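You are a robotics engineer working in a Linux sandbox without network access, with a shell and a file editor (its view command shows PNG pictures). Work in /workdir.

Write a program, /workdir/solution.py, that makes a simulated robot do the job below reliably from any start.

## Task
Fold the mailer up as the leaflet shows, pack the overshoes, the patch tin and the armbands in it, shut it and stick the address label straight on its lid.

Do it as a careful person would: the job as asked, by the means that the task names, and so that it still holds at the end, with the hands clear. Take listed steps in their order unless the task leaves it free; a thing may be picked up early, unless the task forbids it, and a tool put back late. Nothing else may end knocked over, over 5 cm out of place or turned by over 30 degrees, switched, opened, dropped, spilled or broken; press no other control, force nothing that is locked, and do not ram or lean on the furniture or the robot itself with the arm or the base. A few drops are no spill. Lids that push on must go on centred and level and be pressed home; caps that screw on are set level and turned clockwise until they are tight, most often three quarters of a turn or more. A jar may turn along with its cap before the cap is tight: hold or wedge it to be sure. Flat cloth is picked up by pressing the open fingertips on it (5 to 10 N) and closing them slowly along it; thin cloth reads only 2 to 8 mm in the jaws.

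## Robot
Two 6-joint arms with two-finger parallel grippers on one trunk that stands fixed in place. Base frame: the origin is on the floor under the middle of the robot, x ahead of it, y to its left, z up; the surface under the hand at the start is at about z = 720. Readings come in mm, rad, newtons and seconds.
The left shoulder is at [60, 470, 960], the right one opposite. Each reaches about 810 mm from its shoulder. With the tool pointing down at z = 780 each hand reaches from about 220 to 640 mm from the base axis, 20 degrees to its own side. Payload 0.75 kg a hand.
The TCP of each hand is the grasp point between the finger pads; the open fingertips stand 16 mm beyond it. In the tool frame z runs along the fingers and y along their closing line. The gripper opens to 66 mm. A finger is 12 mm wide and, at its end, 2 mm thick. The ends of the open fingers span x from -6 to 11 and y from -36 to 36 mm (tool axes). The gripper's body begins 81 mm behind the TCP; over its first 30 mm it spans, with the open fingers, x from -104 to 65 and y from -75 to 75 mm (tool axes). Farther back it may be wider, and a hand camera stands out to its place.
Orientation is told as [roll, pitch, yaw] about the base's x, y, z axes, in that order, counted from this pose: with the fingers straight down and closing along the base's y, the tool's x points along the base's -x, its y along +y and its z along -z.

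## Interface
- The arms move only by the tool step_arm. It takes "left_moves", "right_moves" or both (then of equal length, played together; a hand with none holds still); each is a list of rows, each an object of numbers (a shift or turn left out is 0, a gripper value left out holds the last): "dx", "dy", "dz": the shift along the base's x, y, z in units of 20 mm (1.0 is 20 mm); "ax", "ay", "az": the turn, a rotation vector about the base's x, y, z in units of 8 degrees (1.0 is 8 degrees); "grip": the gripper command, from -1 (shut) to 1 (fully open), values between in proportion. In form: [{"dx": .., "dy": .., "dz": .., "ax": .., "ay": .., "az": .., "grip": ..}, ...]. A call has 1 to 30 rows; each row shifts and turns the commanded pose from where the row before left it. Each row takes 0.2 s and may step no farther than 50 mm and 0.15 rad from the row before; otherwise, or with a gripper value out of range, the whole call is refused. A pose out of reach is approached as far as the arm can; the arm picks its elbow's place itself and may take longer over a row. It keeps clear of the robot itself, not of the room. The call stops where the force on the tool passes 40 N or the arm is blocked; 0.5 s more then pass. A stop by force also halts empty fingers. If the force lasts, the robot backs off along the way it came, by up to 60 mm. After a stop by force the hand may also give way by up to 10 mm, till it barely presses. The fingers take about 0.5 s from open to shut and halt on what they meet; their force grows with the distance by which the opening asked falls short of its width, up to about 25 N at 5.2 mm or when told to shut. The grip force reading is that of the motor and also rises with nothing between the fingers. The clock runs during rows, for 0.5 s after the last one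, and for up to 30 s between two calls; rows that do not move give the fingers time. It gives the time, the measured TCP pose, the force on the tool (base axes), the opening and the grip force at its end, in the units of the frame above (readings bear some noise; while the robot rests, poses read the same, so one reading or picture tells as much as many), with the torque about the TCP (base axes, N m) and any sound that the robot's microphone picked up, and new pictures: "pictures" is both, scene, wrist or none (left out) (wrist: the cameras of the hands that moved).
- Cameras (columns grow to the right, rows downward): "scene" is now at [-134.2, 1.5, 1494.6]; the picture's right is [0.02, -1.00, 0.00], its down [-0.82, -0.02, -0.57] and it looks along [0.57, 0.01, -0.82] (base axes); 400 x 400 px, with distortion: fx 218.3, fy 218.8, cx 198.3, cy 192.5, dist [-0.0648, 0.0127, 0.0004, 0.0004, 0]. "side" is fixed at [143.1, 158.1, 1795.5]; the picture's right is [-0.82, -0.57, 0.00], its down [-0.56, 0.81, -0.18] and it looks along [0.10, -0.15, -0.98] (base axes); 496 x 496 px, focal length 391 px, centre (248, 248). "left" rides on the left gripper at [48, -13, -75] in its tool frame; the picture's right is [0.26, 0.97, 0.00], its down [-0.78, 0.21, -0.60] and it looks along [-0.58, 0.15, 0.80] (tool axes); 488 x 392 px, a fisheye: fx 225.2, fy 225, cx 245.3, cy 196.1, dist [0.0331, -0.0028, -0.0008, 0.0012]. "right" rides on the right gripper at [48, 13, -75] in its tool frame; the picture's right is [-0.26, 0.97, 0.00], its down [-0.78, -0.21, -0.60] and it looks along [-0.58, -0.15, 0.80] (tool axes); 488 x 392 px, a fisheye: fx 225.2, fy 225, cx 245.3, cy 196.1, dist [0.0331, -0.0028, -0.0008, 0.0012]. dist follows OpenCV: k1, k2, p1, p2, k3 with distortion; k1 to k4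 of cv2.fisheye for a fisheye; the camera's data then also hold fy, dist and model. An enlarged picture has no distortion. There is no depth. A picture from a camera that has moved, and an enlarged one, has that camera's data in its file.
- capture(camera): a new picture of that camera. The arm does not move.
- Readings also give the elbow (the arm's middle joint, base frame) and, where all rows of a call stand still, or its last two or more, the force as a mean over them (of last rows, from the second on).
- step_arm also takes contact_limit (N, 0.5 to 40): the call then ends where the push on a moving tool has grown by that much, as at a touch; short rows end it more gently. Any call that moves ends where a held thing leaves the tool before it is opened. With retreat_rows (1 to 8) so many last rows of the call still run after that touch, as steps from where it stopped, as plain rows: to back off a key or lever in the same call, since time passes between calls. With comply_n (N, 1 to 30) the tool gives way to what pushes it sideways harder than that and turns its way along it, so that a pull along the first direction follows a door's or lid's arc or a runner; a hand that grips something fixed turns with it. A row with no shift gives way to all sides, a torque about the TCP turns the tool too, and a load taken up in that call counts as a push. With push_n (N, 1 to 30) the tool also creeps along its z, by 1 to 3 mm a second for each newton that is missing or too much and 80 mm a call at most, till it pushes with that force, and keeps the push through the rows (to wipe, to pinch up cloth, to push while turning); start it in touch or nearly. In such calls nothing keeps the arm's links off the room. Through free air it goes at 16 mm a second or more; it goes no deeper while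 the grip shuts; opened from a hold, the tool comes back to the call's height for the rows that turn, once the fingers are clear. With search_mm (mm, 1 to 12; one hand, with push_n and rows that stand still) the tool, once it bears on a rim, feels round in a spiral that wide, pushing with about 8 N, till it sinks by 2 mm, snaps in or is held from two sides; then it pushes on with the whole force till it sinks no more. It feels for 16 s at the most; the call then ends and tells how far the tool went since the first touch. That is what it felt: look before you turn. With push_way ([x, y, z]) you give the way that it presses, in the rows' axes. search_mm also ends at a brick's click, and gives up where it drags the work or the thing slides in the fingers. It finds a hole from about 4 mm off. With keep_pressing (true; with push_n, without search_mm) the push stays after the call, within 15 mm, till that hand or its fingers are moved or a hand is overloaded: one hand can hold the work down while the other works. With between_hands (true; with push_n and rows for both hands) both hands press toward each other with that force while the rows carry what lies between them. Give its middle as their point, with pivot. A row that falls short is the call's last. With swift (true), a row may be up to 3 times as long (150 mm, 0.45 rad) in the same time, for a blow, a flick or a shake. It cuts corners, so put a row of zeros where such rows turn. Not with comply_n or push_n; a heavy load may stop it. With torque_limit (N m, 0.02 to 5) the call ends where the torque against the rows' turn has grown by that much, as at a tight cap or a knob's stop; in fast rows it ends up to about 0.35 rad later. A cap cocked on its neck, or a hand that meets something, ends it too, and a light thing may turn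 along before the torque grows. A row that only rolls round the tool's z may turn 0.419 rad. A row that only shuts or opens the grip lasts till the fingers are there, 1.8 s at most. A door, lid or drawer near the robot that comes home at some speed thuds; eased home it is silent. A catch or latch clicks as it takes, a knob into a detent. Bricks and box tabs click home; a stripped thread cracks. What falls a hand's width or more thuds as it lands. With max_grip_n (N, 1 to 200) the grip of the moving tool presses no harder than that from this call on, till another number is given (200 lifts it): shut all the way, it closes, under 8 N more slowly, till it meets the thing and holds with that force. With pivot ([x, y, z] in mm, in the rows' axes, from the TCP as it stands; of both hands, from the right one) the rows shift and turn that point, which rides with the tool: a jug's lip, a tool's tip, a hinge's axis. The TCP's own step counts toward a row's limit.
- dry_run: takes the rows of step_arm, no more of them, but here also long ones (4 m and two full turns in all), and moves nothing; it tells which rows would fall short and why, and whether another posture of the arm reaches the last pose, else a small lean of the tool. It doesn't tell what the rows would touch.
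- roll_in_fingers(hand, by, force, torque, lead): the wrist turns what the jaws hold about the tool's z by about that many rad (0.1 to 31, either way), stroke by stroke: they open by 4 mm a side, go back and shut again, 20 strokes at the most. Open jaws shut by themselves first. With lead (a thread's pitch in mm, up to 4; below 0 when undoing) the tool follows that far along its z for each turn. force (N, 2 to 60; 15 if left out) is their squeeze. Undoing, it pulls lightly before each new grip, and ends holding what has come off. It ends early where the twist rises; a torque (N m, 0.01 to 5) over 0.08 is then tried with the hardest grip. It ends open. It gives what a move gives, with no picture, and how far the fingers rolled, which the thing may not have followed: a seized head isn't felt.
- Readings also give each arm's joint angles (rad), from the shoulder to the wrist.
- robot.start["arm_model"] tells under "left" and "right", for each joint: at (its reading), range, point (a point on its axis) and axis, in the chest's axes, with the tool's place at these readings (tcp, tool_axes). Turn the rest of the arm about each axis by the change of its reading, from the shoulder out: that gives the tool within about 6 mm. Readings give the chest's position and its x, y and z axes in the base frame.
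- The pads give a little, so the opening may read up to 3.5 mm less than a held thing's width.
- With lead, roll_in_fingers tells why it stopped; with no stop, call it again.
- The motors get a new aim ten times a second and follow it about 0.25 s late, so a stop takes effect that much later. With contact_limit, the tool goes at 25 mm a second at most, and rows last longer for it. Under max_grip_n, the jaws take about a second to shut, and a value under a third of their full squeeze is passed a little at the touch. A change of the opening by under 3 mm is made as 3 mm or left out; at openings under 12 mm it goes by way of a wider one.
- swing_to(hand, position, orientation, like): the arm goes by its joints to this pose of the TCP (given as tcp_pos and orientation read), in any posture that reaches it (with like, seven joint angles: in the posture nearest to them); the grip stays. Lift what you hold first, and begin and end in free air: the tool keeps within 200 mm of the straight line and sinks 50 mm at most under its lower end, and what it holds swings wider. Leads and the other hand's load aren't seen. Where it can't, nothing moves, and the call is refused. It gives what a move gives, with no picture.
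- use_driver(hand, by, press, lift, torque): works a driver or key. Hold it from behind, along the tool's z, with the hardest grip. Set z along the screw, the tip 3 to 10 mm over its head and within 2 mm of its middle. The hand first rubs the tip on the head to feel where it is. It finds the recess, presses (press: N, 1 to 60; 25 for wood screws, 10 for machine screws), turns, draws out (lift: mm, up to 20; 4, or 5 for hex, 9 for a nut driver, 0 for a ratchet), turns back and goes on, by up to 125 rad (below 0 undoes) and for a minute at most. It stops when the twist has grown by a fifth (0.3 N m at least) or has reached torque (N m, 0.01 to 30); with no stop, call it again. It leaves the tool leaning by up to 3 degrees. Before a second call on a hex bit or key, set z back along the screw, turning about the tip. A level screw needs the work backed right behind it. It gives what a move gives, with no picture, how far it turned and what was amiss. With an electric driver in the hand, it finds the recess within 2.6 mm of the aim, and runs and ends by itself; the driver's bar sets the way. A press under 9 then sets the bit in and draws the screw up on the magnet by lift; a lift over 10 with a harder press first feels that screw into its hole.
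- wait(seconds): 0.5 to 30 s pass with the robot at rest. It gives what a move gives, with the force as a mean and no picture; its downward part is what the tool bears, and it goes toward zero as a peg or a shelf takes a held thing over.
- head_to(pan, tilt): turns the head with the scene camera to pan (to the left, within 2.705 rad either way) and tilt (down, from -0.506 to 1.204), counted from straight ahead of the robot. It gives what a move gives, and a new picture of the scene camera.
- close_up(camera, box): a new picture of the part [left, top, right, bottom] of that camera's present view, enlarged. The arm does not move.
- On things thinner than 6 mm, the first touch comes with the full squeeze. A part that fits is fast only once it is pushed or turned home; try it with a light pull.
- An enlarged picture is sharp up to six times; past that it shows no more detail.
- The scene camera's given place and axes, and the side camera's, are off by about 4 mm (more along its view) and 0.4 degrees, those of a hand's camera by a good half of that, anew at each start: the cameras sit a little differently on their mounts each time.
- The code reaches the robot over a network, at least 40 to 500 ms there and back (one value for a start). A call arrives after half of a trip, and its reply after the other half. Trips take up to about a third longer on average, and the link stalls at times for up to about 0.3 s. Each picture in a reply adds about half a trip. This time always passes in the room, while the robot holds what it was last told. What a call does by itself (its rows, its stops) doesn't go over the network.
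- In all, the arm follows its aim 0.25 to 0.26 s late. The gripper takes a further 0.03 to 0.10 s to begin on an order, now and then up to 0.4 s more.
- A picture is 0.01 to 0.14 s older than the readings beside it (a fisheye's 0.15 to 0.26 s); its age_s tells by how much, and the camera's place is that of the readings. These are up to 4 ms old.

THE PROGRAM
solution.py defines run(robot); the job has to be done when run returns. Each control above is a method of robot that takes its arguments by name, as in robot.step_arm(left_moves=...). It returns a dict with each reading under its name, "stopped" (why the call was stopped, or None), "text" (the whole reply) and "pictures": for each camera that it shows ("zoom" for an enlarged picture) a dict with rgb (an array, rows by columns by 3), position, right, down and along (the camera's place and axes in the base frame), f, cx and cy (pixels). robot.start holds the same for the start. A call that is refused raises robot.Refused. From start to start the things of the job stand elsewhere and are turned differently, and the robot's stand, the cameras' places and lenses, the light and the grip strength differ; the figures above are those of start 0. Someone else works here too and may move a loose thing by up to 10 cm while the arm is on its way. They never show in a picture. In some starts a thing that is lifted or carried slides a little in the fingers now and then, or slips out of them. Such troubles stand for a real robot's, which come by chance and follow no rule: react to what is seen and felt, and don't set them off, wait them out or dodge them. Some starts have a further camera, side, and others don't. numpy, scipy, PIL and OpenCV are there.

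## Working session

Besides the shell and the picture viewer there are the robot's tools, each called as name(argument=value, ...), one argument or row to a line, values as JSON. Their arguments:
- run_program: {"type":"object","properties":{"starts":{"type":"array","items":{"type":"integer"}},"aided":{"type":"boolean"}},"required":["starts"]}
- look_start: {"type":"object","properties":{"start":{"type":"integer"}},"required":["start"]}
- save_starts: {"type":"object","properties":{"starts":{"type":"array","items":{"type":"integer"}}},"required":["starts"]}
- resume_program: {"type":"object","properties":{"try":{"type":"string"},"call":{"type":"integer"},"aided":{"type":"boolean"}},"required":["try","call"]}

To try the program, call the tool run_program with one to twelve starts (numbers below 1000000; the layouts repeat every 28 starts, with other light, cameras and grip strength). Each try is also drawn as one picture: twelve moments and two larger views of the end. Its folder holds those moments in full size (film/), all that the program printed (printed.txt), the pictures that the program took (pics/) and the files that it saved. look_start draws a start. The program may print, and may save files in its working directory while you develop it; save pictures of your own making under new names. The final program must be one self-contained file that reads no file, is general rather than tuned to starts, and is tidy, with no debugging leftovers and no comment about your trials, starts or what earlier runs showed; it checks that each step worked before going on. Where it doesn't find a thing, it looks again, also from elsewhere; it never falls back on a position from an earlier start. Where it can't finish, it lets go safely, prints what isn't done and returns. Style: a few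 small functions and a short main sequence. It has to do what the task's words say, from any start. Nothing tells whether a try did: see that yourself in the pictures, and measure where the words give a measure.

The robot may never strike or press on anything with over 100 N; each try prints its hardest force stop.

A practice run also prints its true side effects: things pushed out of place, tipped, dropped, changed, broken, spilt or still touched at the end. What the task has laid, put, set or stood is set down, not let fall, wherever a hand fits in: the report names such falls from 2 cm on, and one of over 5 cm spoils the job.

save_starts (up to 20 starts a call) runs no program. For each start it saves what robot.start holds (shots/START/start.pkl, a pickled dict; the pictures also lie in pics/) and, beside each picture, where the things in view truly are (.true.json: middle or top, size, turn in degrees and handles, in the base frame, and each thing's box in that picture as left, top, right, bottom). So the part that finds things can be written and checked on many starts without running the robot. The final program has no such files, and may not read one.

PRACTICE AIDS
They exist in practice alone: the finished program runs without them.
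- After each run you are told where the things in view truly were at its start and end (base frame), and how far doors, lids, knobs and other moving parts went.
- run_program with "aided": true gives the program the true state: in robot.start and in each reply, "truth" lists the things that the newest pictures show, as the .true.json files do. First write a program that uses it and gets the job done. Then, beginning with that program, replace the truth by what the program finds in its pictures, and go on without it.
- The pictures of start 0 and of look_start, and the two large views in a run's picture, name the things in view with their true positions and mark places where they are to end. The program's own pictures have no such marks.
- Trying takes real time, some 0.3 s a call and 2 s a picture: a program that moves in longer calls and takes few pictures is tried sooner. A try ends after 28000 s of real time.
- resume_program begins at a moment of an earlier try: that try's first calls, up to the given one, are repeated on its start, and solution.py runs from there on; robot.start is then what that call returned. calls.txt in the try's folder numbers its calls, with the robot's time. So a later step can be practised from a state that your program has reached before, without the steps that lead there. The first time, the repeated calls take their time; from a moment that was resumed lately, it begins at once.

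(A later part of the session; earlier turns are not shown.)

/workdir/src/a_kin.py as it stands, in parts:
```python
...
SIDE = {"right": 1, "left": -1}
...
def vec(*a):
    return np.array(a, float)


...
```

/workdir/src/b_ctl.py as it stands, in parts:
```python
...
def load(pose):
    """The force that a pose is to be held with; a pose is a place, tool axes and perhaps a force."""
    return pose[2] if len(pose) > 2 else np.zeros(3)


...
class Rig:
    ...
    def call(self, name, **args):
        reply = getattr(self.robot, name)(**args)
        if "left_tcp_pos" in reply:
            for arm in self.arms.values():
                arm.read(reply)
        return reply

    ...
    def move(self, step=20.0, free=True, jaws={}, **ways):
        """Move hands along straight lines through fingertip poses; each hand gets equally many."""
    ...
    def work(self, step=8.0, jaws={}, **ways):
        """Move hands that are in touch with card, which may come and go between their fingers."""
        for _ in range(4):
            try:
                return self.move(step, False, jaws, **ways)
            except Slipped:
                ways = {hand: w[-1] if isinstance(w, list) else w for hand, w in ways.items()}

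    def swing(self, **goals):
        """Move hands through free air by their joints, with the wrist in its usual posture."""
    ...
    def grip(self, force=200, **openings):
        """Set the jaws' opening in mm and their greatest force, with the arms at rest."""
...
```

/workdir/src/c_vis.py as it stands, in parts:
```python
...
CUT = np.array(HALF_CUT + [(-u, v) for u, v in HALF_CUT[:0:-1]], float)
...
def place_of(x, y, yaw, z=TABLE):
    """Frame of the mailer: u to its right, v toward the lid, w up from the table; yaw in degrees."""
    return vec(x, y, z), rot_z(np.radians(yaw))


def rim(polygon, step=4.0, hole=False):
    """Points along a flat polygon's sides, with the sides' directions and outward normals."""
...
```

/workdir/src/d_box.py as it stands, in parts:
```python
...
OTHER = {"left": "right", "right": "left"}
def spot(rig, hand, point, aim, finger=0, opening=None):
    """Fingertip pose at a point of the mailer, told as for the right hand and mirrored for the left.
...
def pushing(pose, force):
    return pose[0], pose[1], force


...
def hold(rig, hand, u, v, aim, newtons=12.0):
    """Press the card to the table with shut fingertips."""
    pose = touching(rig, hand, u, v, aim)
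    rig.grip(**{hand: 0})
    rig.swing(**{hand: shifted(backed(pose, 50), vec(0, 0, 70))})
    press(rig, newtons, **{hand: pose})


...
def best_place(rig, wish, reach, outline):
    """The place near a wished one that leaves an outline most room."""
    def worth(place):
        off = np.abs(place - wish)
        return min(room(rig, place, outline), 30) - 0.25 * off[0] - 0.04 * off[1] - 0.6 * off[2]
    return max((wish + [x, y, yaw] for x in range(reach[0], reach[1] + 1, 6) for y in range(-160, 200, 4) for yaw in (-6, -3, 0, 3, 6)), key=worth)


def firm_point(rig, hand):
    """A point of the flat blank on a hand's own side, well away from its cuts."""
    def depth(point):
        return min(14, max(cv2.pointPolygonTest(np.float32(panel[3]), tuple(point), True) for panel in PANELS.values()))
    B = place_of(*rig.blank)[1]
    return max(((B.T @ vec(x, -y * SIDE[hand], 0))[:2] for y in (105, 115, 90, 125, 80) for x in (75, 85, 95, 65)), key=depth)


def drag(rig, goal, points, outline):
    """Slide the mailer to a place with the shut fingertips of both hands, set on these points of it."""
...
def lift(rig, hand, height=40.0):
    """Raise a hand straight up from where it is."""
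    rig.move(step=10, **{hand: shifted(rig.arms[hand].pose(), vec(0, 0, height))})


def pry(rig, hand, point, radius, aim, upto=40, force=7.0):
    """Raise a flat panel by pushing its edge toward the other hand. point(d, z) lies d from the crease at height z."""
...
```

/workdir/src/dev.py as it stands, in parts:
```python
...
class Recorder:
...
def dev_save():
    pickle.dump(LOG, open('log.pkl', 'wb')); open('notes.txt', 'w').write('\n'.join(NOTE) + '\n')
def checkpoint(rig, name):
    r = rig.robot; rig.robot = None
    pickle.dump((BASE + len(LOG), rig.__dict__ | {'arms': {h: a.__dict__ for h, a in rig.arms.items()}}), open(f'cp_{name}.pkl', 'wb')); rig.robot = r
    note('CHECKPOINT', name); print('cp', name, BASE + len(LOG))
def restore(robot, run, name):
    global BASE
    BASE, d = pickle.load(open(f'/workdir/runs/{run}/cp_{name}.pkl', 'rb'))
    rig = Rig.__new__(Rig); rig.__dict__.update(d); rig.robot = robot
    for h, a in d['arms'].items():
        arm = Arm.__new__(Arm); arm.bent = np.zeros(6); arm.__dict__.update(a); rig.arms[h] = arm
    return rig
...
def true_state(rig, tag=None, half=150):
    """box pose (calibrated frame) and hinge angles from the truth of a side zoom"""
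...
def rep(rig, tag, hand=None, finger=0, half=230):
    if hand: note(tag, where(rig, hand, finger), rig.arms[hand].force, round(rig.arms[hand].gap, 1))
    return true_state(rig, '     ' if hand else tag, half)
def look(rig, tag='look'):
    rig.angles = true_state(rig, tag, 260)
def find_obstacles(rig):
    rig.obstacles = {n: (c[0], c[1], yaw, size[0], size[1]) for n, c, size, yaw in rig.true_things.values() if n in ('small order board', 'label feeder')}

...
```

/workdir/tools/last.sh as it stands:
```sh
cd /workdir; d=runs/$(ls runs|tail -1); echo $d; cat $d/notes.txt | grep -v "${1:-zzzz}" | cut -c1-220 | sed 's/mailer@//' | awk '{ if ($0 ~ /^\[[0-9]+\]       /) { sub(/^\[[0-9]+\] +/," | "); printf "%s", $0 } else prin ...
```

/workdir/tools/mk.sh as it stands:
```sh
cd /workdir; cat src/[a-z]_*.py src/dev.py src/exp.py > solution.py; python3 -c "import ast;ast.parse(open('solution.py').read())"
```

```bash
cd /workdir && cat src/c_vis.py
```

```text
# ---------------------------------------------------------------- cameras and edges

AXES = ("right", "down", "along")


def project(pic, points):
    """Pixel positions of points."""
    d = np.asarray(points, float) - pic["position"]
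    x, y, z = (d @ pic[k] for k in AXES)
    k = pic.get("dist")
    if pic.get("model") == "fisheye":
        r = np.hypot(x, y) + 1e-9
        t = np.arctan2(r, z)
        s = t * (1 + t**2 * (k[0] + t**2 * (k[1] + t**2 * (k[2] + t**2 * k[3])))) / r
    else:
        z = np.maximum(z, 1e-3)
        r2 = np.minimum((x * x + y * y) / (z * z), 3.0)
        s = (1.0 if k is None else 1 + r2 * (k[0] + r2 * k[1])) / z
    return np.stack([pic["cx"] + pic["f"] * s * x, pic["cy"] + pic.get("fy", pic["f"]) * s * y], -1)


def nudged(pic, by):
    """The same picture with its camera shifted (mm) and turned (degrees)."""
    R = turn(np.radians(by[3:6]))
    return {**pic, "position": pic["position"] + by[:3], **{k: R @ pic[k] for k in AXES}}


def carried(pic, pose):
    """A picture whose camera is given in the frame 'pose', with the camera in the outer frame."""
    return {**pic, "position": pose[0] + pose[1] @ pic["position"], **{k: pose[1] @ pic[k] for k in AXES}}


def inverse(pose):
    return -pose[1].T @ pose[0], pose[1].T


def sample(image, at):
    """Image values at pixel positions; NaN outside."""
    if image.ndim == 3:
        return np.stack([sample(image[..., k], at) for k in range(image.shape[2])], -1)
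    return map_coordinates(image, [at[..., 1], at[..., 0]], order=1, cval=np.nan)


def smooth(pic):
    if "smooth" not in pic:
        pic["smooth"] = cv2.GaussianBlur(pic["rgb"].astype(np.float32), (0, 0), 0.7)
    return pic["smooth"]


def tealness(rgb):
    """About 0.25 on the card, near 0 on grey and black things, about -0.35 on wood."""
    return (rgb[..., 1] - rgb[..., 0]) / (rgb[..., 1] + rgb[..., 0] + 12)


def seek_edges(pic, points, along, outward, reach, score):
    """Search across model edges for the best step in the picture: its place, the direction searched, and success."""
    at = project(pic, points)
    t = project(pic, points + along) - at
    n = unit(np.c_[t[:, 1], -t[:, 0]])
    n *= np.where(((project(pic, points + outward) - at) * n).sum(1) < 0, -1, 1)[:, None]
    s = np.arange(-reach - 3, reach + 3.1, 0.5)
    strip = sample(smooth(pic), at[:, None] + s[:, None] * n[:, None])
    s = s[6:-6]
    step = np.nan_to_num(score(strip[:, :-12], strip[:, 4:-8], strip[:, 8:-4], strip[:, 12:]))
    step *= 1 - 0.4 * np.abs(s) / reach
    best = step.max(1)
    weight = np.maximum(step - 0.6 * best[:, None], 0) * (np.abs(s - s[step.argmax(1), None]) < 2)
    return at + ((weight @ s) / (weight.sum(1) + 1e-9))[:, None] * n, n, best > 1


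def card_to_wood(deep, inner, outer, far):
    return (tealness(inner) - tealness(outer)) / 0.1 * (tealness(deep) > 0.08) * (tealness(far) < -0.12)


def dark_to_light(deep, inner, outer, far):
    return np.linalg.norm(outer - inner, axis=-1) / 10 * (deep.max(-1) < 100) * (outer.max(-1) > inner.max(-1))


def fit_edges(views, guess, spread, reaches, score):
    """Fit parameters to edges. views(x) lists (picture, points, along, outward); spread is the guess's uncertainty.

    Gives the parameters, the square root of their information, and the count of edge points that agree."""
    x = guess = np.array(guess, float)
    for reach in reaches:
        found = [seek_edges(*view, reach, score) for view in views(x)]

        def misfit(x):
            off = [((project(view[0], view[1][ok]) - at[ok]) * n[ok]).sum(1) for view, (at, n, ok) in zip(views(x), found)]
            return np.concatenate(off)

        for _ in range(3):
            off = misfit(x)
            slope = np.stack([(misfit(x + 0.01 * e) - off) / 0.01 for e in np.eye(len(x))], 1)
            weight = 1 / np.sqrt(1 + (off / max(0.5, reach / 5)) ** 2)
            A = np.vstack([slope * weight[:, None], np.diag(1 / np.asarray(spread, float))])
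            x = x - np.linalg.lstsq(A, np.r_[off * weight, (x - guess) / spread], rcond=None)[0]
    return x, np.linalg.qr(slope * weight[:, None], mode="r"), int((np.abs(misfit(x)) < 1).sum())


def top_view(pic, xs, ys, z):
    """The picture as seen from above on a level plane, indexed [x, y]."""
    x, y = np.meshgrid(xs, ys, indexing="ij")
    return sample(smooth(pic), project(pic, np.stack([x, y, np.full_like(x, z)], -1)))


def scene_zoom(rig, point, half):
    """An enlarged picture of the head's camera around a point, with its calibrated pose."""
    whole = rig.scene
    u, v = project(whole, point)
    size = whole["rgb"].shape[0]
    w = np.clip(whole["f"] * half / ((point - whole["position"]) @ whole["along"]), size / 12, size / 2)
    u, v = np.clip([u, v], w, size - w)
    box = [int(round(k)) for k in (u - w, v - w, u + w, v + w)]
    return nudged(rig.call("close_up", camera="scene", box=box)["pictures"]["zoom"], rig.scene_error)


def hand_picture(rig, hand):
    """A picture of a hand's camera, with the camera given from the fingertips in tool axes."""
    reply = rig.call("wait", seconds=0.5)
    pic = rig.call("capture", camera=hand)["pictures"][hand]
    R = Rotation.from_euler("xyz", reply[hand + "_orientation"]).as_matrix() @ DOWN
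    return carried(pic, inverse((reply[hand + "_tcp_pos"] + R @ TIP, R)))


def hand_look(rig, hand):
    """A picture of a hand's camera, with its calibrated pose."""
    arm = rig.arms[hand]
    pic = nudged(hand_picture(rig, hand), arm.mount)
    return carried(pic, arm.pose())


# ---------------------------------------------------------------- the flat blank, and calibration on it

SHEET = 722.0   # height at which the flat card's edges show
HALF_CUT = [(0, -106), (5.2, -107.1), (9.1, -111.1), (11.2, -116.7), (90, -116.7), (92, -114.5), (114.7, -113),
            (139.3, -98.6), (139.3, -61.1), (135.5, -57), (156.7, -55.4), (156.8, -51.2), (223.4, -48), (223.5, -39),
            (226.4, -36.5), (226.4, -20), (223.5, -17), (223.5, 17), (226.4, 20), (226.4, 36.5), (223.5, 39),
            (223.4, 48), (156.8, 51.2), (156.7, 55.4), (135.5, 57), (139.3, 61.1), (139.3, 98.8), (114.8, 113),
            (91.7, 114.7), (90.5, 120.6), (99.4, 124.3), (108, 130), (118.2, 139.8), (127.6, 151.5), (135.6, 164),
            (135.5, 195.5), (82.8, 214.7), (82.6, 221.6), (77.2, 222), (77.1, 256.7), (75.6, 263.9), (71.7, 270.1),
            (64, 276), (55.8, 277.8)]
CUT = np.array(HALF_CUT + [(-u, v) for u, v in HALF_CUT[:0:-1]], float)
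SLOTS = [np.array([(84.1, 17.1), (84.1, 39.5), (88.8, 39.5), (88.8, 17.1)]) * [a, b] for a in (1, -1) for b in (1, -1)]


def place_of(x, y, yaw, z=TABLE):
    """Frame of the mailer: u to its right, v toward the lid, w up from the table; yaw in degrees."""
    return vec(x, y, z), rot_z(np.radians(yaw))


def rim(polygon, step=4.0, hole=False):
    """Points along a flat polygon's sides, with the sides' directions and outward normals."""
    after = np.roll(polygon, -1, 0)
    sense = np.sign((polygon[:, 0] * after[:, 1] - after[:, 0] * polygon[:, 1]).sum()) * (-1 if hole else 1)
    rows = []
    for a, b in zip(polygon, after):
        n, t = int(np.linalg.norm(b - a) / step), unit(b - a)
        rows += [[(*(a + (k + 0.5) / n * (b - a)), 0), (*t, 0), (t[1] * sense, -t[0] * sense, 0)] for k in range(n)]
    return np.array(rows).transpose(1, 0, 2)


def put(edges, pose):
    return edges[0] @ pose[1].T + pose[0], edges[1] @ pose[1].T, edges[2] @ pose[1].T


BLANK_EDGES = np.concatenate([rim(CUT)] + [rim(slot, hole=True) for slot in SLOTS], 1)


def finger_edges(gap):
    """The three straight outlines of each finger that its camera sees, from the fingertips."""
    lines = [((4.87, 2.5, 0), (8.2, 16.8, -40), (1, 1, 0)), ((4.87, 0, 0), (-9.7, 0, 0), (0, -1, 1)),
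             ((-4.84, 0, 0), (-17.9, 4.9, -50), (-1, -1, 0))]
    rows = [np.array([vec(*a) + t * vec(*d) + [0, gap / 2, 0], unit(vec(*d)), unit(vec(*n))]) * [1, s, 1]
            for s in (1, -1) for a, d, n in lines for t in np.linspace(0.15, 0.9, 7)]
    return np.array(rows).transpose(1, 0, 2)


def search_blank(pic):
    """Rough place of the flat blank in a picture, and how well it fits."""
    xs, ys = np.arange(-100.0, 900, 5), np.arange(-700.0, 700, 5)
    teal = np.nan_to_num(tealness(top_view(pic, xs, ys, SHEET)))
    votes = ((teal > 0.08) * 1.0 - (teal < -0.12)).astype(np.float32)
    best = (-np.inf,)
    for yaw in range(-180, 180, 3):
        shape = np.zeros((129, 129), np.uint8)
        corners = CUT @ rot_z(np.radians(yaw))[:2, :2].T / 5 + 64
        cv2.fillPoly(shape, [np.round(corners[:, ::-1] * 16).astype(np.int32)], 1, shift=4)
        pattern = 2.0 * shape - cv2.dilate(shape, np.ones((7, 7), np.uint8))
        match = cv2.matchTemplate(votes, pattern.astype(np.float32), cv2.TM_CCORR) / np.abs(pattern).sum()
        i, j = np.unravel_index(match.argmax(), match.shape)
        best = max(best, (match[i, j], xs[i + 64], ys[j + 64], yaw))
    return vec(*best[1:]), best[0]


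def fit_blank(pics, guess, reaches=(10, 5, 3)):
    def views(x):
        return [(pic, *put(BLANK_EDGES, place_of(*x, SHEET))) for pic in pics]
    x, _, count = fit_edges(views, guess, [20, 20, 8], reaches, card_to_wood)
    return x, count


def camera_on_blank(pics, blank, spread, reaches):
    """Pose of a camera in the blank's frame, from its pictures of the blank, and that pose's weight."""
    pics = [carried(pic, inverse(place_of(*blank, SHEET))) for pic in pics]
    x, weight, count = fit_edges(lambda x: [(nudged(pic, x), *BLANK_EDGES) for pic in pics], np.zeros(6), spread,
                                 reaches, card_to_wood)
    return (nudged(pics[0], x), weight) if count > 70 else None


def camera_misfit(pic, blank, seen):
    pic = carried(pic, inverse(place_of(*blank, SHEET)))
    axes, seen_axes = (np.stack([p[k] for k in AXES], 1) for p in (pic, seen[0]))
    off = np.r_[pic["position"] - seen[0]["position"], np.degrees(turn_of(axes @ seen_axes.T))]
    noise = np.diag([0.3, 0.3, 0.3, 0.1, 0.1, 0.1]) ** 2 + np.linalg.inv(seen[1].T @ seen[1] + 1e-6 * np.eye(6))
    return np.linalg.solve(np.linalg.cholesky(noise), off)


def solve_errors(rig, blank, scene_pics, shots):
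    """One fit of the blank's place and of the errors of both arms and all cameras. shots: (hand, q, gap, picture)."""
    scene = camera_on_blank(scene_pics, blank, [8, 8, 8, 0.8, 0.8, 0.8], (6, 3, 3))
    seen, mounts = [], {}
    for hand, arm in rig.arms.items():
        own = [(q, gap, pic) for h, q, gap, pic in shots if h == hand]
        mounts[hand] = fit_edges(lambda x: [(nudged(pic, x), *finger_edges(gap)) for _, gap, pic in own], np.zeros(6),
                                 [4, 4, 4, 0.3, 0.3, 0.3], (14, 6, 3), dark_to_light)[:2]
        for q, _, pic in own:
            fit = camera_on_blank([carried(nudged(pic, mounts[hand][0]), arm.pose(q))], blank, [15, 15, 15, 5, 5, 5],
                                  (40, 25, 12, 6, 3, 3))
            if fit:
                seen.append((hand, q, pic, fit))
    if scene is None or any(sum(s[0] == hand for s in seen) < 4 for hand in SIDE):
        return None
    spread = np.r_[[30, 30, 10], [4, 4, 4, 0.4, 0.4, 0.4], ([1.5, 1, 1, 4, 3, 3] + [4] * 3 + [0.5] * 3 + [3] * 3 + [0.3] * 3) * 2]
    start = np.r_[blank, np.zeros(42)]

    def misfit(x):
        out = [(x - start) / spread, camera_misfit(nudged(scene_pics[0], x[3:9]), x[:3], scene)]
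        for k, (hand, arm) in enumerate(rig.arms.items()):
            arm.set_errors(x[9 + 18 * k:27 + 18 * k])
            out.append(mounts[hand][1] @ (arm.mount - mounts[hand][0]) / 2)
        for hand, q, pic, fit in seen:
            arm = rig.arms[hand]
            out.append(camera_misfit(carried(nudged(pic, arm.mount), arm.pose(q)), x[:3], fit))
        return np.concatenate(out)

    x = least_squares(misfit, start, x_scale=spread, max_nfev=8).x
    x = least_squares(misfit, x, x_scale=spread, loss="soft_l1", f_scale=2, max_nfev=8).x
    left_over = np.sqrt(np.mean(misfit(x)[len(x):] ** 2))
    rig.scene_error = x[3:9]
    note("calibration", len(seen), round(left_over, 2), x[:9], "\n", x[9:27], "\n", x[27:])
    return x[:3] if left_over < 3 else None


REST = {"left": (vec(270, 470, 960), tool()), "right": (vec(270, -470, 960), tool())}
# fingertips from the blank's middle (x, y to the hand's own side, z), and the tool's azimuth, lean and yaw
SURVEY = [((70, 170, 170), (0, 0, 0)), ((40, 130, 130), (110, 35, 60)), ((30, 90, 110), (70, 22, 110)),
          ((60, 150, 120), (120, 45, 140)), ((110, 130, 150), (10, 30, 40)), ((90, 100, 120), (60, 20, -30)),
          ((40, 170, 200), (60, 0, 70))]


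def calibrate(rig):
    """Find the blank and take the arms' and cameras' errors from pictures of it."""
    rig.swing(**REST)
    rig.scene = rig.call("head_to", pan=0.0, tilt=1.0)["pictures"]["scene"]
    rig.scene_error = np.zeros(6)
    blank, match = search_blank(scene_zoom(rig, vec(380, 0, TABLE), 480))
    note("search", blank, match)
    at, R = place_of(*blank)
    blank, _ = fit_blank([scene_zoom(rig, at + R @ vec(0, 80, 0), 290)], blank)
    tiles = [scene_zoom(rig, at + R @ vec(u, v, 0), 150) for u, v in ((-120, 10), (120, 10), (0, 190))]
    shots = []
    for hand, s in SIDE.items():
        for (x, y, z), (toward, lean, yaw) in SURVEY:
            goal = vec(320 + x, 0.5 * blank[1] - s * y, TABLE + z), tool(s * toward, lean, s * yaw)
            if rig.arms[hand].solve(*goal) is not None:
                rig.swing(**{hand: goal})
                pic = hand_picture(rig, hand)
                shots.append((hand, rig.arms[hand].q, rig.arms[hand].gap, pic))
        rig.swing(**{hand: REST[hand]})
    blank = solve_errors(rig, blank, tiles, shots)
    for arm in rig.arms.values():
        arm.goal = arm.pose()
    return blank
```

View /workdir/start0/pics/000_scene.png

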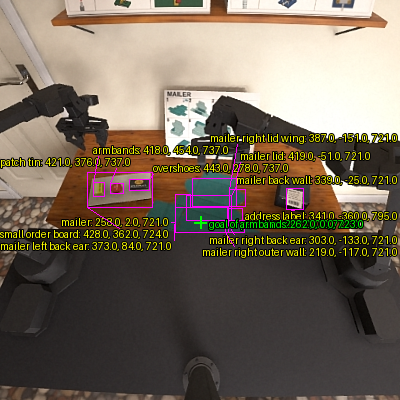

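```bash
cd /workdir && ls runs | tail -35 | tr '\n' ' '; ls runs/034_start9 runs/046_start9; cat runs/046_start9/notes.txt | grep -v CLEAR | cut -c1-200 | tail -30; cat runs/034_start9/notes.txt | grep -v CLEAR | cut -c1-200 | head -60
```

```text
029_start9 030_start9 031_start9 032_start9 033_start9 034_start9 035_start9 036_start9 037_start9 038_start9 039_start9 040_start9 041_start9 042_start9 043_start9 044_start9 045_start9 046_start9 047_start9 048_start9 049_start9 050_start9 051_start9 052_start9 053_start9 054_start9 055_start9 056_start9 057_start9 058_start9 059_start9 060_start9 061_start9 062_start9 063_start9 runs/034_start9:
calls.txt
cp_back.pkl
cp_ears.pkl
cp_front1.pkl
cp_walls.pkl
film
film.png
log.pkl
notes.txt
pics
printed.txt
solution.py

runs/046_start9:
calls.txt
cp_back.pkl
cp_dragged.pkl
cp_front.pkl
cp_lifted.pkl
cp_taken.pkl
film
film.png
log.pkl
notes.txt
pics
printed.txt
solution.py
[148]       Lfrea=52 bawa=34 Lwato=14 Linwa=3 mailer@[363.0, 20.0, 721.0],-89.0,0
[150] lifted [ 96.7 -84.7  34.6] [-8.9  3.9 -0.7] 3.2
[151]       Lfrea=58 frwa=32 bawa=34 Lwato=14 Linwa=3 mailer@[363.0, 21.0, 721.0],-89.0,0
[154] look frwa=15 bawa=34 Lfrea=31 Lwato=14 Linwa=3 mailer@[363.0, 21.0, 721.0],-89.0,0
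[154] CHECKPOINT lifted
[159] up [ 39.8 -55.8  49. ] [-9.9  8.8  3.7] 41.5
[160]       frwa=88 Lfrea=31 bawa=34 Rouwa=1 Lwato=13 Linwa=3 mailer@[364.0, 20.0, 721.0],-89.0,0
[162] look frwa=48 bawa=34 Lfrea=31 Rouwa=1 Lwato=13 mailer@[364.0, 20.0, 721.0],-89.0,0
[164] CHECKPOINT front
[172] look frwa=48 Lliwi=2 bawa=34 Lfrea=31 mailer@[361.0, 20.0, 721.0],-89.0,0
[182] look Lliwi=-23 li=2 bawa=57 mailer@[343.0, 16.0, 722.0],-80.0,0
[183] over [56.8 12.1 44.7] [-8.7 11.4  8.6] 0.0
[184]       Rwato=-1 Rinwa=1 Lliwi=-24 bawa=134 li=1 mailer@[340.0, 16.0, 722.0],-79.0,0
[186] [53.6 17.7 34.8] [-2.8 -0.2 -7.4]
[188] [54.3 14.3 33. ] [-3.8 -0.3 -4.2]
[190] [54.8 12.1 33. ] [-3.7 -0.6 -1. ]
[192] [55.5  9.8 39. ] [-2.3 -0.9 -6.7]
[194] [52.2 13.  34.9] [-2.9  0.1 -6.3]
[196] [53.4 12.2 33.4] [-3.   0.6 -3.7]
[198] [54.5 11.2 32.3] [-2.5  0.6  0. ]
[200] [57.5  9.8 37.4] [-1.  -0.7 -3.3]
[200] held [57.5  9.8 37.4] [ 3.  -2.4 -6.5] 0.0
[201]       Rwato=-1 Rinwa=1 Lbaea=-4 bawa=135 Lliwi=-24 Rbaea=-4 li=1 mailer@[328.0, 16.0, 722.0],-75.0,0
[208] look Linwa=3 Rinwa=1 Lliwi=-24 Lfrea=31 Lwato=14 Rbaea=-4 mailer@[324.0, 11.0, 722.0],-77.0,0
[208] CHECKPOINT back
[213] up [ 29.  -48.8   3.5] [-10.8 -11.9  11.3] 12.5
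[214]       frwa=76 bawa=78 Rbaea=-4 Lfrea=31 li=1 mailer@[326.0, 15.0, 721.0],-78.0,0
[216] taken [ 32.3 -54.6   3.3] [ -9.9 -17.3  19.1] 3.8
[217]       frwa=84 bawa=77 Rbaea=-4 Lfrea=31 mailer@[325.0, 16.0, 721.0],-78.0,0
[217] CHECKPOINT taken
[101] look bawa=36 frwa=1 Rwato=1 mailer@[380.0, 30.0, 721.0],-90.0,0
[104] pried [ 34.9 -97.7  34.1] [-10.3   3.6  -9.2] 63.5
[105]       frwa=34 bawa=36 Rouwa=1 Rfrea=1 mailer@[387.0, 30.0, 721.0],-93.0,0
[107] look frwa=12 bawa=36 Rouwa=1 Rfrea=1 mailer@[387.0, 30.0, 721.0],-93.0,0
[109] up [ 46.4 -42.   49.7] [-11.1   8.    4. ] 40.3
[110]       frwa=97 bawa=36 Rouwa=1 Rfrea=1 mailer@[392.0, 29.0, 721.0],-94.0,0
[115] look frwa=52 bawa=36 Rfrea=1 mailer@[387.0, 25.0, 722.0],-94.0,0
[115] CHECKPOINT front1
[124] look frwa=45 Lliwi=2 Rfrea=1 bawa=36 mailer@[389.0, 27.0, 721.0],-94.0,0
[134] look Rwato=1 Lliwi=3 Rfrea=1 li=2 tufl=-1 bawa=59 mailer@[378.0, 24.0, 722.0],-90.0,0
[135] over [54.8 13.6 46.2] [-8.9  9.   7.4] 0.0
[136]       Rwato=1 Rfrea=1 Lliwi=3 Lbaea=-1 Rbaea=-2 bawa=136 li=2 mailer@[378.0, 24.0, 722.0],-90.0,0
[137] 12 [53.3 12.5 39.7] [ 9.9 -1.8  7.1] 0.0
[138]       Rwato=1 Rfrea=1 Lbaea=-8 Lliwi=3 Rbaea=-8 bawa=141 li=2 mailer@[378.0, 24.0, 721.0],-90.0,0
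[139] 20 [52.7  9.2 35. ] [ 7.7  3.4 24.1] 0.0
[140]       Rwato=1 Rfrea=1 Lbaea=-18 Lliwi=3 Rbaea=-18 bawa=146 li=2 mailer@[378.0, 24.0, 721.0],-90.0,0
[141] 26 [52.8  7.  32. ] [ 9.2  0.  24.7] 0.0
[142]       Rwato=1 Rfrea=1 Lbaea=-28 Lliwi=3 bawa=149 Rbaea=-28 mailer@[378.0, 24.0, 721.0],-90.0,0
[143] 30 [53.1  6.4 30.2] [ 9.4 -3.9 23.9] 0.0
[144]       Rwato=1 Rfrea=1 Lbaea=-35 Lliwi=3 bawa=151 Rbaea=-35 mailer@[378.0, 24.0, 721.0],-90.0,0
[145] held [53.8  1.3 20.9] [ 6.4 -7.2 13.7] 0.0
[146]       Rwato=1 Lbaea=-73 Rliwi=-14 Rfrea=1 bawa=161 Lliwi=3 Rbaea=-73 mailer@[377.0, 25.0, 721.0],-89.0,0
[147] eased [54.2  7.3 40.3] [ 7.4 -6.  -7. ] 0.0
[148]       Rwato=1 Rfrea=1 Lbaea=-40 Lliwi=3 Rliwi=-1 bawa=144 Rbaea=-40 mailer@[377.0, 25.0, 722.0],-89.0,0
[152] look Rwato=1 Rfrea=1 Rbaea=-40 Rliwi=-1 frwa=44 bawa=98 mailer@[377.0, 25.0, 722.0],-89.0,0
[152] CHECKPOINT back
[156] over [32.7 -2.1 51.7] [-11.3  10.2   8.8] 34.2
[157]       Rwato=1 Rfrea=-24 frwa=106 bawa=97 Rbaea=-40 Lliwi=3 mailer@[397.0, 20.0, 722.0],-96.0,0
[158] 12 [ 42.6 -23.   33.7] [-2.8 -5.5  9.4] 34.2
[159]       Rwato=1 Rfrea=-20 frwa=122 bawa=97 Rbaea=-40 mailer@[397.0, 21.0, 722.0],-97.0,0
[160] 20 [ 43.2 -17.2  27.9] [-13.2  10.9  14.3] 34.2
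[161]       Rfrea=-18 Rwato=1 frwa=139 Lfrea=-3 bawa=97 Rbaea=-40 mailer@[398.0, 21.0, 721.0],-97.0,0
[162] 26 [ 43.  -15.9  26.6] [-6.4  1.4 18.2] 34.2
[163]       Rfrea=-17 Rwato=1 frwa=142 Lfrea=-10 bawa=97 Rbaea=-40 Lbaea=-40 mailer@[398.0, 21.0, 721.0],-97.0,0
[164] 30 [ 42.8 -15.2  25.4] [-2.8 -7.  21.1] 34.5
[165]       Rfrea=-17 Rwato=1 frwa=144 Lfrea=-15 bawa=97 Rbaea=-40 Lbaea=-40 mailer@[398.0, 21.0, 721.0],-97.0,0
[166] held [ 42.9 -15.2  25.1] [-2.2 -4.3 18.4] 34.2
[167]       Rfrea=-20 Rwato=1 frwa=145 Lfrea=-19 bawa=97 Rbaea=-40 Lbaea=-40 mailer@[398.0, 21.0, 721.0],-97.0,0
[168] eased [ 40.7 -13.8  38.4] [-1.8  2.2 -8.1] 33.9
[169]       Rfrea=-16 Rwato=1 frwa=139 Lfrea=-11 bawa=97 Rbaea=-40 mailer@[398.0, 21.0, 722.0],-97.0,0
[175] look Lliwi=2 Rliwi=-1 Rfrea=-8 Rwato=1 Lfrea=-8 mailer@[390.0, 21.0, 722.0],-95.0,0
[175] CHECKPOINT walls
[181] look frwa=82 bawa=85 Lfrea=-8 Lbaea=-40 Lliwi=2 Rfrea=-8 mailer@[391.0, 20.0, 721.0],-95.0,0
[186] back ear [59.  48.8 32.3] [-4.3 -4.4  6.9] 0.0
[187]       Rbaea=-40 frwa=82 bawa=85 Rliwi=-1 Lfrea=-8 Rwato=1 Rfrea=-8 mailer@[392.0, 19.0, 721.0],-95.0,0
[189] look Rliwi=-1 frwa=82 bawa=85 Lfrea=-8 Lbaea=-40 Rbaea=-40 mailer@[393.0, 19.0, 721.0],-95.0,0
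[193] front ear [ 53.2 -43.3  32.9] [-4.  -8.   3.9] 0.0
[194]       Rfrea=164 frwa=72 bawa=85 Lfrea=-8 Lbaea=-40 Rwato=1 Rbaea=-40 mailer@[393.0, 19.0, 721.0],-95.0,0
[196] look frwa=71 bawa=85 Lfrea=-8 Rfrea=97 Rliwi=-1 Lbaea=-40 mailer@[393.0, 19.0, 721.0],-95.0,0
[208] look Rfrea=93 frwa=71 bawa=85 Rbaea=-40 Rliwi=-1 Lfrea=-8 mailer@[402.0, 21.0, 721.0],-96.0,0
[213] back ear [38.  42.6 50.3] [-7.5 -1.5 16.8] 0.0
[214]       Lbaea=155 Rfrea=89 frwa=71 bawa=89 Lliwi=-2 li=-3 Louwa=1 Rbaea=-40 Lfrea=-8 mailer@[407.0, 19.0, 721.0],-98.0,0
[216] look Lliwi=-2 Rfrea=88 frwa=71 bawa=88 Lbaea=73 Rbaea=-40 Louwa=1 mailer@[408.0, 19.0, 721.0],-99.0,0
[220] front ear [ 57.9 -46.6  34.5] [ 9.2 -7.3 -5.6] 0.0
[221]       Lfrea=163 frwa=70 Rfrea=84 bawa=88 Lbaea=73 Louwa=1 Rbaea=-40 mailer@[408.0, 19.0, 721.0],-99.0,0
[223] look frwa=70 Rfrea=84 bawa=88 Lliwi=-2 Lfrea=97 Rbaea=-40 Lbaea=73 li=-1 mailer@[408.0, 19.0, 721.0],-99.0,0
[230] look Lliwi=-2 Rliwi=-1 Rfrea=84 Lfrea=96 mailer@[411.0, 18.0, 721.0],-98.0,0
[230] CHECKPOINT ears
```

```bash
cd /workdir && for r in 035 036 037 054 055 056; do echo == $r; grep -v CLEAR runs/${r}_start9/notes.txt | grep -B1 -E "wato=[0-9]{2}|inwa=[0-9]{2}" | sed 's/mailer@.*//' | cut -c1-150 | awk '{ if ($0 ~ /^\[[0-9]+\]       /) { sub(/^\[[0-9]+\] +/," | "); printf "%s", $0 } else printf "\n%s", $0 } END {print ""}' | head -${N:-22}; done 2>/dev/null | grep -v "^$" | grep -v "^--" | awk '/^==/{n=0} {n++; if(n<=( ($0 ~ /xx/)?1:20)) print}' | grep -v look | head -70; grep -n -A22 "^def pre_lift\|^def lift_side\|^def prelift" runs/036_start9/solution.py | head -40
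```

```text
== 035
== 036
[76] side pried [193.   -3.9  53.1] [-2.4  8.5  1. ] 66.1 | Linwa=53 Lwato=7 
== 037
== 054
[242] side pried [197.7  -1.8  49. ] [-0.4  4.4 -6.6] 60.0 | Linwa=38 frwa=89 Lwato=14 Rfrea=1 Louwa=3 Lfrea=84 Lbaea=84 Rbaea=85 
[249] (48, 90) [103.5  -7.   84.8] [-8.3 10.8  0.9] 0.0 | frwa=89 Rfrea=1 Lfrea=84 Louwa=5 Linwa=42 Lwato=-1 Lbaea=84 Rbaea=85 
[251] (58, 92) [88.5 -8.1 83.6] [ 3.9 -4.1 -0.3] 66.1 | frwa=89 Lfrea=84 Rfrea=1 Linwa=42 Louwa=5 Lwato=-1 Lbaea=84 Rbaea=85 
[253] (92, 120) [48.2 -8.5 42.5] [-6.9 11.7  2.7] 66.1 | Lfrea=84 frwa=89 Louwa=5 Rfrea=1 Lbaea=84 Lwato=-1 Linwa=42 bawa=26 
[255] (91, 155) [67.  -9.5 22.9] [-6.2 10.3  3.4] 31.6 | Lfrea=84 frwa=89 Louwa=5 Rfrea=1 Lwato=-1 Lbaea=84 Linwa=42 bawa=26 
[257] (90, 180) [85.1 -7.8 18.4] [ 1.  -3.4  2.1] 7.5 | Lfrea=88 frwa=89 Louwa=5 Rfrea=1 Lwato=-1 Lbaea=84 Linwa=42 bawa=26 
[259] pinched [88.1 -7.7 18.3] [ 3.2 -4.8  4.7] 1.7 | Lfrea=90 frwa=89 Louwa=5 Rfrea=1 Lwato=-1 Lbaea=84 Linwa=42 bawa=26 
[260] CHECKPOINT rolled
[261]  Lfrea=90 frwa=89 Louwa=5 Rfrea=1 Lwato=-1 Lbaea=84 Linwa=42 bawa=26 
== 055
[241] pried [199.   -1.4  48.4] [-1.8  5.9 -7.4] 60.3 | Linwa=35 frwa=89 Lwato=15 Rfrea=1 Louwa=3 Lfrea=84 Lbaea=84 Rbaea=85 
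[243] 90 [166.6   1.4  46.6] [-7.8 11.5  4.9] 60.3 | Linwa=56 frwa=89 Lwato=17 Louwa=9 Rfrea=1 Lfrea=84 Lbaea=84 Rbaea=85 
[246] over [122.    0.1  22.4] [1.7 0.2 4.5] 25.8 | Linwa=143 Lfrea=84 frwa=89 Lwato=13 Rfrea=1 Lbaea=84 Rbaea=85 
[253] pinched [167.5  -9.1  44.1] [-5.8  4.7  2.8] 2.0 | Linwa=80 frwa=89 Lwato=4 Rfrea=1 Lfrea=84 Lbaea=84 Rbaea=85 
[255] 30 [149.8  -5.6  79.2] [-10.5  10.9   0.1] 1.7 | Linwa=60 frwa=89 Lwato=4 Rfrea=1 Louwa=30 Lfrea=84 Lbaea=84 Rbaea=85 
[257] 60 [118.4  -5.5 102.3] [-12.4  15.6   0.4] 2.0 | Linwa=42 frwa=88 Lwato=3 Rfrea=1 Louwa=58 Lfrea=86 Lbaea=84 Rbaea=85 
[259] 90 [ 77.9  -6.7 110.3] [-11.7  18.6   3.1] 2.0 | Linwa=22 frwa=88 Lwato=2 Rfrea=1 Louwa=88 Lfrea=89 Lbaea=88 Rbaea=85 
[268] (75, 65) [83.8 -7.7 96.4] [-8.   9.6  1.5] 65.8 | Linwa=70 Lwato=6 frwa=88 Rfrea=1 Louwa=68 Lfrea=87 Lbaea=86 Rbaea=85 
[270] (90, 75) [54.7 -7.9 83. ] [-7.6 10.3  3.3] 65.8 | Linwa=84 Lwato=7 frwa=88 Louwa=77 Lfrea=88 Rfrea=1 Lbaea=86 Rbaea=85 
[272] (92, 100) [47.6 -8.2 63.6] [-6.6  9.7  5.1] 65.8 | Linwa=100 Lwato=9 Lfrea=88 Louwa=79 frwa=88 Rfrea=1 Lbaea=86 Rbaea=85 
[274] (92, 120) [48.6 -8.2 50.7] [-8.1 11.7  5. ] 65.8 | Linwa=111 Lwato=10 Lfrea=89 Louwa=79 frwa=88 Rfrea=1 Lbaea=86 Rbaea=85 
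[276] (92, 138) [49.3 -7.5 44.6] [-8.5  9.9 11.5] 47.6 | Linwa=120 Lwato=4 Lfrea=104 Louwa=86 frwa=90 Rfrea=1 Lbaea=86 bawa=26 
[278] (91, 155) [63.7 -8.2 28.1] [-7.  10.6  4.1] 31.6 | Linwa=138 Lfrea=90 Louwa=90 Lwato=12 frwa=89 Rfrea=1 Lbaea=90 bawa=26 
== 056
[281] (90, 163) [69.7 -8.  26.1] [-4.7  7.2  1.3] 24.4 | Linwa=133 Louwa=90 Lfrea=90 Lwato=24 frwa=89 Rfrea=1 Lbaea=90 bawa=26 
[284] (90, 170) [76.3 -7.  22.3] [-6.8 10.1  4.2] 18.0 | Linwa=128 Louwa=90 Lfrea=90 Lwato=41 frwa=89 Rfrea=1 Lbaea=90 bawa=26 
[287] (90, 176) [81.5 -7.6 21.5] [ 2.5 -3.1  0.1] 12.2 | Linwa=123 Louwa=90 Lfrea=90 Lwato=52 frwa=89 Rfrea=1 Lbaea=90 bawa=25 
[289] (90, 180) [84.8 -7.1 20.8] [  6.9 -10.6  -2.3] 8.4 | Linwa=122 Louwa=90 Lfrea=90 Lwato=57 frwa=89 Rfrea=1 Lbaea=90 bawa=25 
[291] pinched [85.2 -7.7 21. ] [ 5.1 -7.3 -2. ] 8.4 | Linwa=121 Louwa=90 Lfrea=90 Lwato=59 frwa=89 Rfrea=1 Lbaea=90 bawa=26 
[294] open [73.9 -7.1 21.2] [ 1.8 -4.5 -4.2] 30.4 | Louwa=90 Lfrea=90 Linwa=117 Lwato=49 frwa=89 Rfrea=1 Lbaea=89 bawa=26 
[300]  frwa=88 Rfrea=1 Rbaea=85 Lfrea=87 bawa=26 Linwa=74 Louwa=52 
946:def lift_side(rig, hand):
947-    """Pry the end of a side wall off the table."""
948-    aim = (90, 12, 0)
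949-    rig.grip(**{hand: 66})
950-    rig.swing(**{hand: spot(rig, hand, (232, 0, 110), aim, -1)})
951-    look(rig)
952-    pry(rig, hand, lambda d, z: (160 + d, 0, z), 63.5, aim, -1, upto=48, force=6)
953-    rig.call("wait", seconds=2)
954-    rep(rig,'side pried',hand,-1)
955-    rig.move(**{hand: [spot(rig, hand, point, aim, -1) for point in ((222, 0, 55), (228, 0, 110))]})
956-    rig.angles.update({hand + " top": 10, hand + " inner": 10})
957-
958-
959-def on_side(rig, hand, outer, roll, radius, off, lean, opening, lower=0):
960-    """Pose with the inner fingertip at the underside of a side's inner wall."""
961-    angles = {"right outer": outer, "right top": roll / 2, "right inner": roll / 2}
962-    point = on_panel("right inner", angles, 163.2 + radius, -8, -off)[0] + vec(0.35, 0, -1) * lower
963-    return spot(rig, hand, point, tool(0, 9, 0) @ DOWN @ tool(90, lean, 180), -1, opening)
964-
965-
966-def roll_side(rig, hand):
967-    """Stand an outer wall up, roll the inner wall over the ears, and pinch the two until the tabs click."""
968-    def go(opening, *way, step=8):
```

```bash
cd /workdir && cp src/e_fold.py old_e_fold_B.py && cp src/f_sides.py old_f_sides.py
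cat > src/e_fold.py <<'EOF'
# ---------------------------------------------------------------- folding

FLAT = rim(CUT, 8.0)[0][:, :2]
NARROW = np.clip(FLAT[np.abs(FLAT[:, 1]) < 120], -175, 175)


def lay_straight(rig):
    """Turn the flat blank to face the robot, with room for a finger beside its ends."""
    fingers = [(-250, -12), (-250, 25), (-185, 165), (-185, 195), (280, -20), (280, 32)]
    goal = best_place(rig, vec(300, 0, -90), (-24, 24), np.vstack([FLAT, fingers]))
    drag(rig, goal, {hand: firm_point(rig, hand) for hand in SIDE}, FLAT)


def move_ahead(rig):
    """Slide the mailer away from the robot's deck, so that the hands can get at its front."""
    goal = best_place(rig, vec(388, 0, -90), (0, 0), np.vstack([NARROW, [(-215, -45), (-215, 45), (215, -45), (215, 110)]]))
    drag(rig, goal, {hand: (120 * s, 0) for hand, s in SIDE.items()}, NARROW)


def crease_side(rig, hand):
    """Pry the end of a side off the table and fold it so far over that it stays standing."""
    def at(d, z, lean, opening):
        return spot(rig, hand, (160 + d, 0, z), (90, lean, 0), -1, opening)

    rig.grip(**{hand: 60})
    rig.swing(**{hand: at(70, 110, 12, 60)})
    hold(rig, OTHER[hand], 10, 0, (90, 10, -90))
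    look(rig)
    pry(rig, hand, lambda d, z: (160 + d, 0, z), 63.5, (90, 12, 0), upto=48)
    rep(rig,'pried',hand,-1)
    inward = place_of(*rig.blank)[1][:, 0] * -SIDE[hand]
    for d, z, lean, opening, force in WAYS[hand]:
        rig.work(step=5, jaws={hand: opening}, **{hand: pushing(at(d, z, lean, opening), force * inward)})
        rep(rig,'',hand,-1)
    rig.call("wait", seconds=4)
    rig.move(step=12, **{hand: [at(-20, 55, 30, 26), at(10, 80, 25, 26), at(40, 110, 15, 26)]})
    rig.angles.update({hand + " top": 42, hand + " inner": 42})
    lift(rig, OTHER[hand], 70)
    look(rig)
EOF
cat > src/exp.py <<'EOF'
WAYS={'left':[(24,48,16,60,2),(10,22,20,60,4),(-2,24,20,60,5),(-14,30,22,52,4),(-30,32,26,40,2),(-46,24,32,26,1)],
      'right':[(28,44,25,60,2),(14,28,30,60,3),(0,30,30,60,4),(-16,36,30,52,3),(-34,36,30,40,2),(-50,26,32,26,1)]}
def run(robot):
    robot=Recorder(robot)
    try:
        rig=restore(robot,'008_start9','cal'); rig.angles={}; true_state(rig,'',500); find_obstacles(rig)
        lay_straight(rig); look(rig); checkpoint(rig,'straight')
        for hand in ('left','right'): crease_side(rig,hand)
        checkpoint(rig,'sides')
    except Exception: print(traceback.format_exc()[-400:])
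    finally: dev_save()
EOF
sed -i '/^def crease_side/,/^def raise_side/{/^def raise_side/!d}' src/f_sides.py; head -5 src/f_sides.py; sh tools/mk.sh
```

```text
def raise_side(rig, hand):
    """Pinch a side's standing inner wall and draw the outer wall up by it."""
    def at(outer, tilt):
```

resume_program(
  try="008_start9",
  call=51,
  aided=true,
)

```text
start 9: the program ran to its end; ended at 122 s after 22 calls; force stops 1, the hardest at 40 N; side effects: none; picture: runs/064_start9/film.png
truly, at the start (base frame, mm): mailer middle [333.0, 29.0, 721.0], turned -91.0 degrees; overshoes middle [394.0, 490.0, 737.0], turned 93.0 degrees; mailer inside top [337.0, 29.0, 723.0], turned -91.0 degrees; patch tin middle [415.0, 392.0, 737.0], turned 9.0 degrees; armbands middle [418.0, 314.0, 737.0], turned 14.0 degrees; address label middle [368.0, -263.0, 795.0], turned -118.0 degrees; mailer front wall middle [247.0, 30.0, 721.0], turned to 0.0 degrees (shut 90.0, open 0.0); mailer right front ear middle [247.0, -83.0, 721.0], turned to -0.0 degrees (shut 90.0, open 0.0); small order board middle [408.0, 406.0, 724.0], turned 9.0 degrees; mailer right outer wall middle [331.0, -96.0, 721.0], turned to -0.0 degrees (shut 90.0, open 0.0); mailer back wall middle [418.0, 29.0, 721.0], turned to -0.0 degrees (shut 90.0, open 0.0); mailer left front ear middle [250.0, 144.0, 721.0], turned to -0.0 degrees (shut 90.0, open 0.0); mailer left outer wall middle [334.0, 154.0, 721.0], turned to -0.0 degrees (shut 90.0, open 0.0); mailer right wall top middle [331.0, -130.0, 721.0], turned to 0.0 degrees (shut 90.0, open 0.0); mailer right back ear middle [416.0, -85.0, 721.0], turned to 0.0 degrees (shut 90.0, open 0.0); mailer left wall top middle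 [334.0, 189.0, 721.0], turned to 0.0 degrees (shut 90.0, open 0.0)
truly, at the end (base frame, mm): mailer middle [297.0, -10.0, 722.0], turned -93.0 degrees; overshoes middle [394.0, 490.0, 737.0], turned 93.0 degrees; mailer inside top [301.0, -10.0, 723.0], turned -93.0 degrees; patch tin middle [415.0, 392.0, 737.0], turned 9.0 degrees; armbands middle [418.0, 314.0, 737.0], turned 14.0 degrees; address label middle [368.0, -263.0, 795.0], turned -118.0 degrees; mailer left inner wall middle [307.0, 180.0, 738.0], turned to 16.0 degrees (shut 90.0, open 0.0); mailer left wall top middle [305.0, 149.0, 722.0], turned to 12.8 degrees (shut 90.0, open 0.0); mailer front wall middle [212.0, -6.0, 722.0], turned to 0.3 degrees (shut 90.0, open 0.0); mailer back wall middle [383.0, -15.0, 722.0], turned to 0.1 degrees (shut 90.0, open 0.0); mailer left outer wall middle [304.0, 115.0, 722.0], turned to 0.0 degrees (shut 90.0, open 0.0); mailer right outer wall middle [291.0, -135.0, 722.0], turned to 0.2 degrees (shut 90.0, open 0.0); mailer left back ear middle [387.0, 99.0, 722.0], turned to 0.4 degrees (shut 90.0, open 0.0); mailer left front ear middle [219.0, 108.0, 722.0], turned to 0.0 degrees (shut 90.0, open 0.0); mailer right front ear middle [207.0, -119.0, 722.0], turned to 0.2 degrees (shut 90.0, open 0.0); mailer right back ear middle [375.0, -128.0, 722.0], turned to 0.3 degrees (shut 90.0, open 0.0)
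truly, parts that move: mailer front wall turns from 90 (shut) to 0 (open) degrees: 0 at the start, 0 to 0.3 on the way, 0.3 at the end; mailer right front ear turns from 90 (shut) to 0 (open) degrees: -0 at the start, -0 to 0.2 on the way, 0.2 at the end; mailer right outer wall turns from 90 (shut) to 0 (open) degrees: -0 at the start, -0 to 0.2 on the way, 0.2 at the end; mailer back wall turns from 90 (shut) to 0 (open) degrees: -0 at the start, -0 to 0.1 on the way, 0.1 at the end; mailer left front ear turns from 90 (shut) to 0 (open) degrees: -0 at the start, -0 to -0 on the way, 0 at the end; mailer left outer wall turns from 90 (shut) to 0 (open) degrees: -0 at the start, -0 to 1.9 on the way, 0 at the end; mailer right wall top turns from 90 (shut) to 0 (open) degrees: 0 at the start, 0 to 0 on the way, -0 at the end; mailer right back ear turns from 90 (shut) to 0 (open) degrees: 0 at the start, 0 to 0.3 on the way, 0.3 at the end
cp straight 60
tion.py", line 1020, in _checked
    return _play(self, full, jaws)
  File "solution.py", line 241, in play
    raise (Slipped if "left the tool" in why else Trouble)("the arm was stopped: " + why)
<run_path>.Trouble: the arm was stopped: stopped in row 5 (right hand): the force on the tool passed its limit at 40 N (the readings are from after the stop); the commanded pose is now the measured one
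```

```bash
cd /workdir && sh tools/last.sh
```

```text
runs/064_start9

[52]  [333.0, 29.0, 721.0],-91.0,0
[52] true_off [-2.9  2.   0.5]
[52] route [288.   0. -93.] [15, 20, 25, 30, 33, 36, 39, 42]
[60] look [296.0, 1.0, 722.0],-93.0,0
[60] CHECKPOINT straight
[67] look [296.0, 0.0, 721.0],-93.0,0
[69] push [220.9   0.3   0.4] 0.9 62.5
[71] pried [199.    1.4  49.9] [-1.6  6.4 -6.5] 60.0 | Linwa=16 Lwato=33 [296.0, -2.0, 721.0],-93.0,0
[73]   TEXT ['stops so far: 1, the hardest at 40 N', 'stopped in row 5 (right hand): the force on the tool passed its limit at 40 N (the readings are from after the stop); the commanded pose is now the measured one'] sto
```

```bash
cd /workdir && python3 - <<'EOF'
import pickle,numpy as np
np.set_printoptions(precision=1,suppress=True,linewidth=200)
L=pickle.load(open('runs/064_start9/log.pkl','rb'))
for k,(n,kw,r,t) in enumerate(L[10:],62):
    if 'right_force' in r and n=='step_arm': print(k,[h[0] for h in ('left','right') if h+'_moves' in kw],np.array(r['right_tcp_pos']),np.array(r['right_force']),np.array(r['left_tcp_pos']),np.array(r['left_force']),np.array(r['right_joint angles']))
EOF
```

```text
62 ['l'] [ 358.9 -120.9  847.6] [-1.4 -2.1 -8. ] [309.8 201.2 861.1] [ 9.8 -8.6 -1.9] [0.8 0.5 0.  1.6 0.1 1.1 2.4]
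63 ['r'] [ 359.3 -120.8  847.9] [-1.4 -1.5 -7.5] [309.5 201.6 861.3] [ 8.6 -8.8 -3.2] [0.8 0.5 0.  1.6 0.1 1.1 2.4]
64 ['r'] [296.6 -29.4 867.6] [-1.5 -3.3 -5.5] [309.2 201.8 861.3] [ 7.9 -7.8 -3.6] [1.  0.5 0.  1.5 0.2 1.  2.6]
65 ['r'] [299.2 -23.2 750.6] [ -8.  -13.8   5.1] [309.1 202.  861.3] [ 6.5 -7.3 -2.8] [1.  0.7 0.  1.5 0.2 0.7 2.6]
66 ['r'] [299.9 -23.  745.3] [-4.3 -1.8 12.9] [309.1 202.1 861.3] [ 7.4 -6.6 -2.4] [1.  0.8 0.  1.5 0.2 0.7 2.6]
68 ['l'] [299.7 -23.3 745.3] [-4.1 -2.2 13.5] [311.8 204.7 750. ] [-5.5  6.2  6.1] [1.  0.8 0.  1.5 0.2 0.7 2.6]
69 ['l'] [299.7 -24.1 745.3] [-3.1 -2.  17.1] [311.4 193.5 746. ] [-2.9 11.5  2.6] [1.  0.8 0.  1.5 0.2 0.7 2.6]
70 ['l'] [300.2 -24.9 745.2] [-2.4 -0.8 17.8] [312.3 191.6 756.6] [ 4.1  4.1 -9.5] [1.  0.8 0.  1.5 0.2 0.7 2.6]
71 ['l'] [300.2 -25.  745.2] [-1.8 -0.6 17.6] [309.9 170.7 796.5] [-1.6  6.4 -6.5] [1.  0.8 0.  1.5 0.2 0.7 2.6]
73 ['l'] [300.6 -25.7 745.9] [1.3 2.5 1. ] [312.6 165.  797.8] [ 1.8 -1.5  0.4] [1.  0.8 0.  1.5 0.2 0.7 2.6]
```

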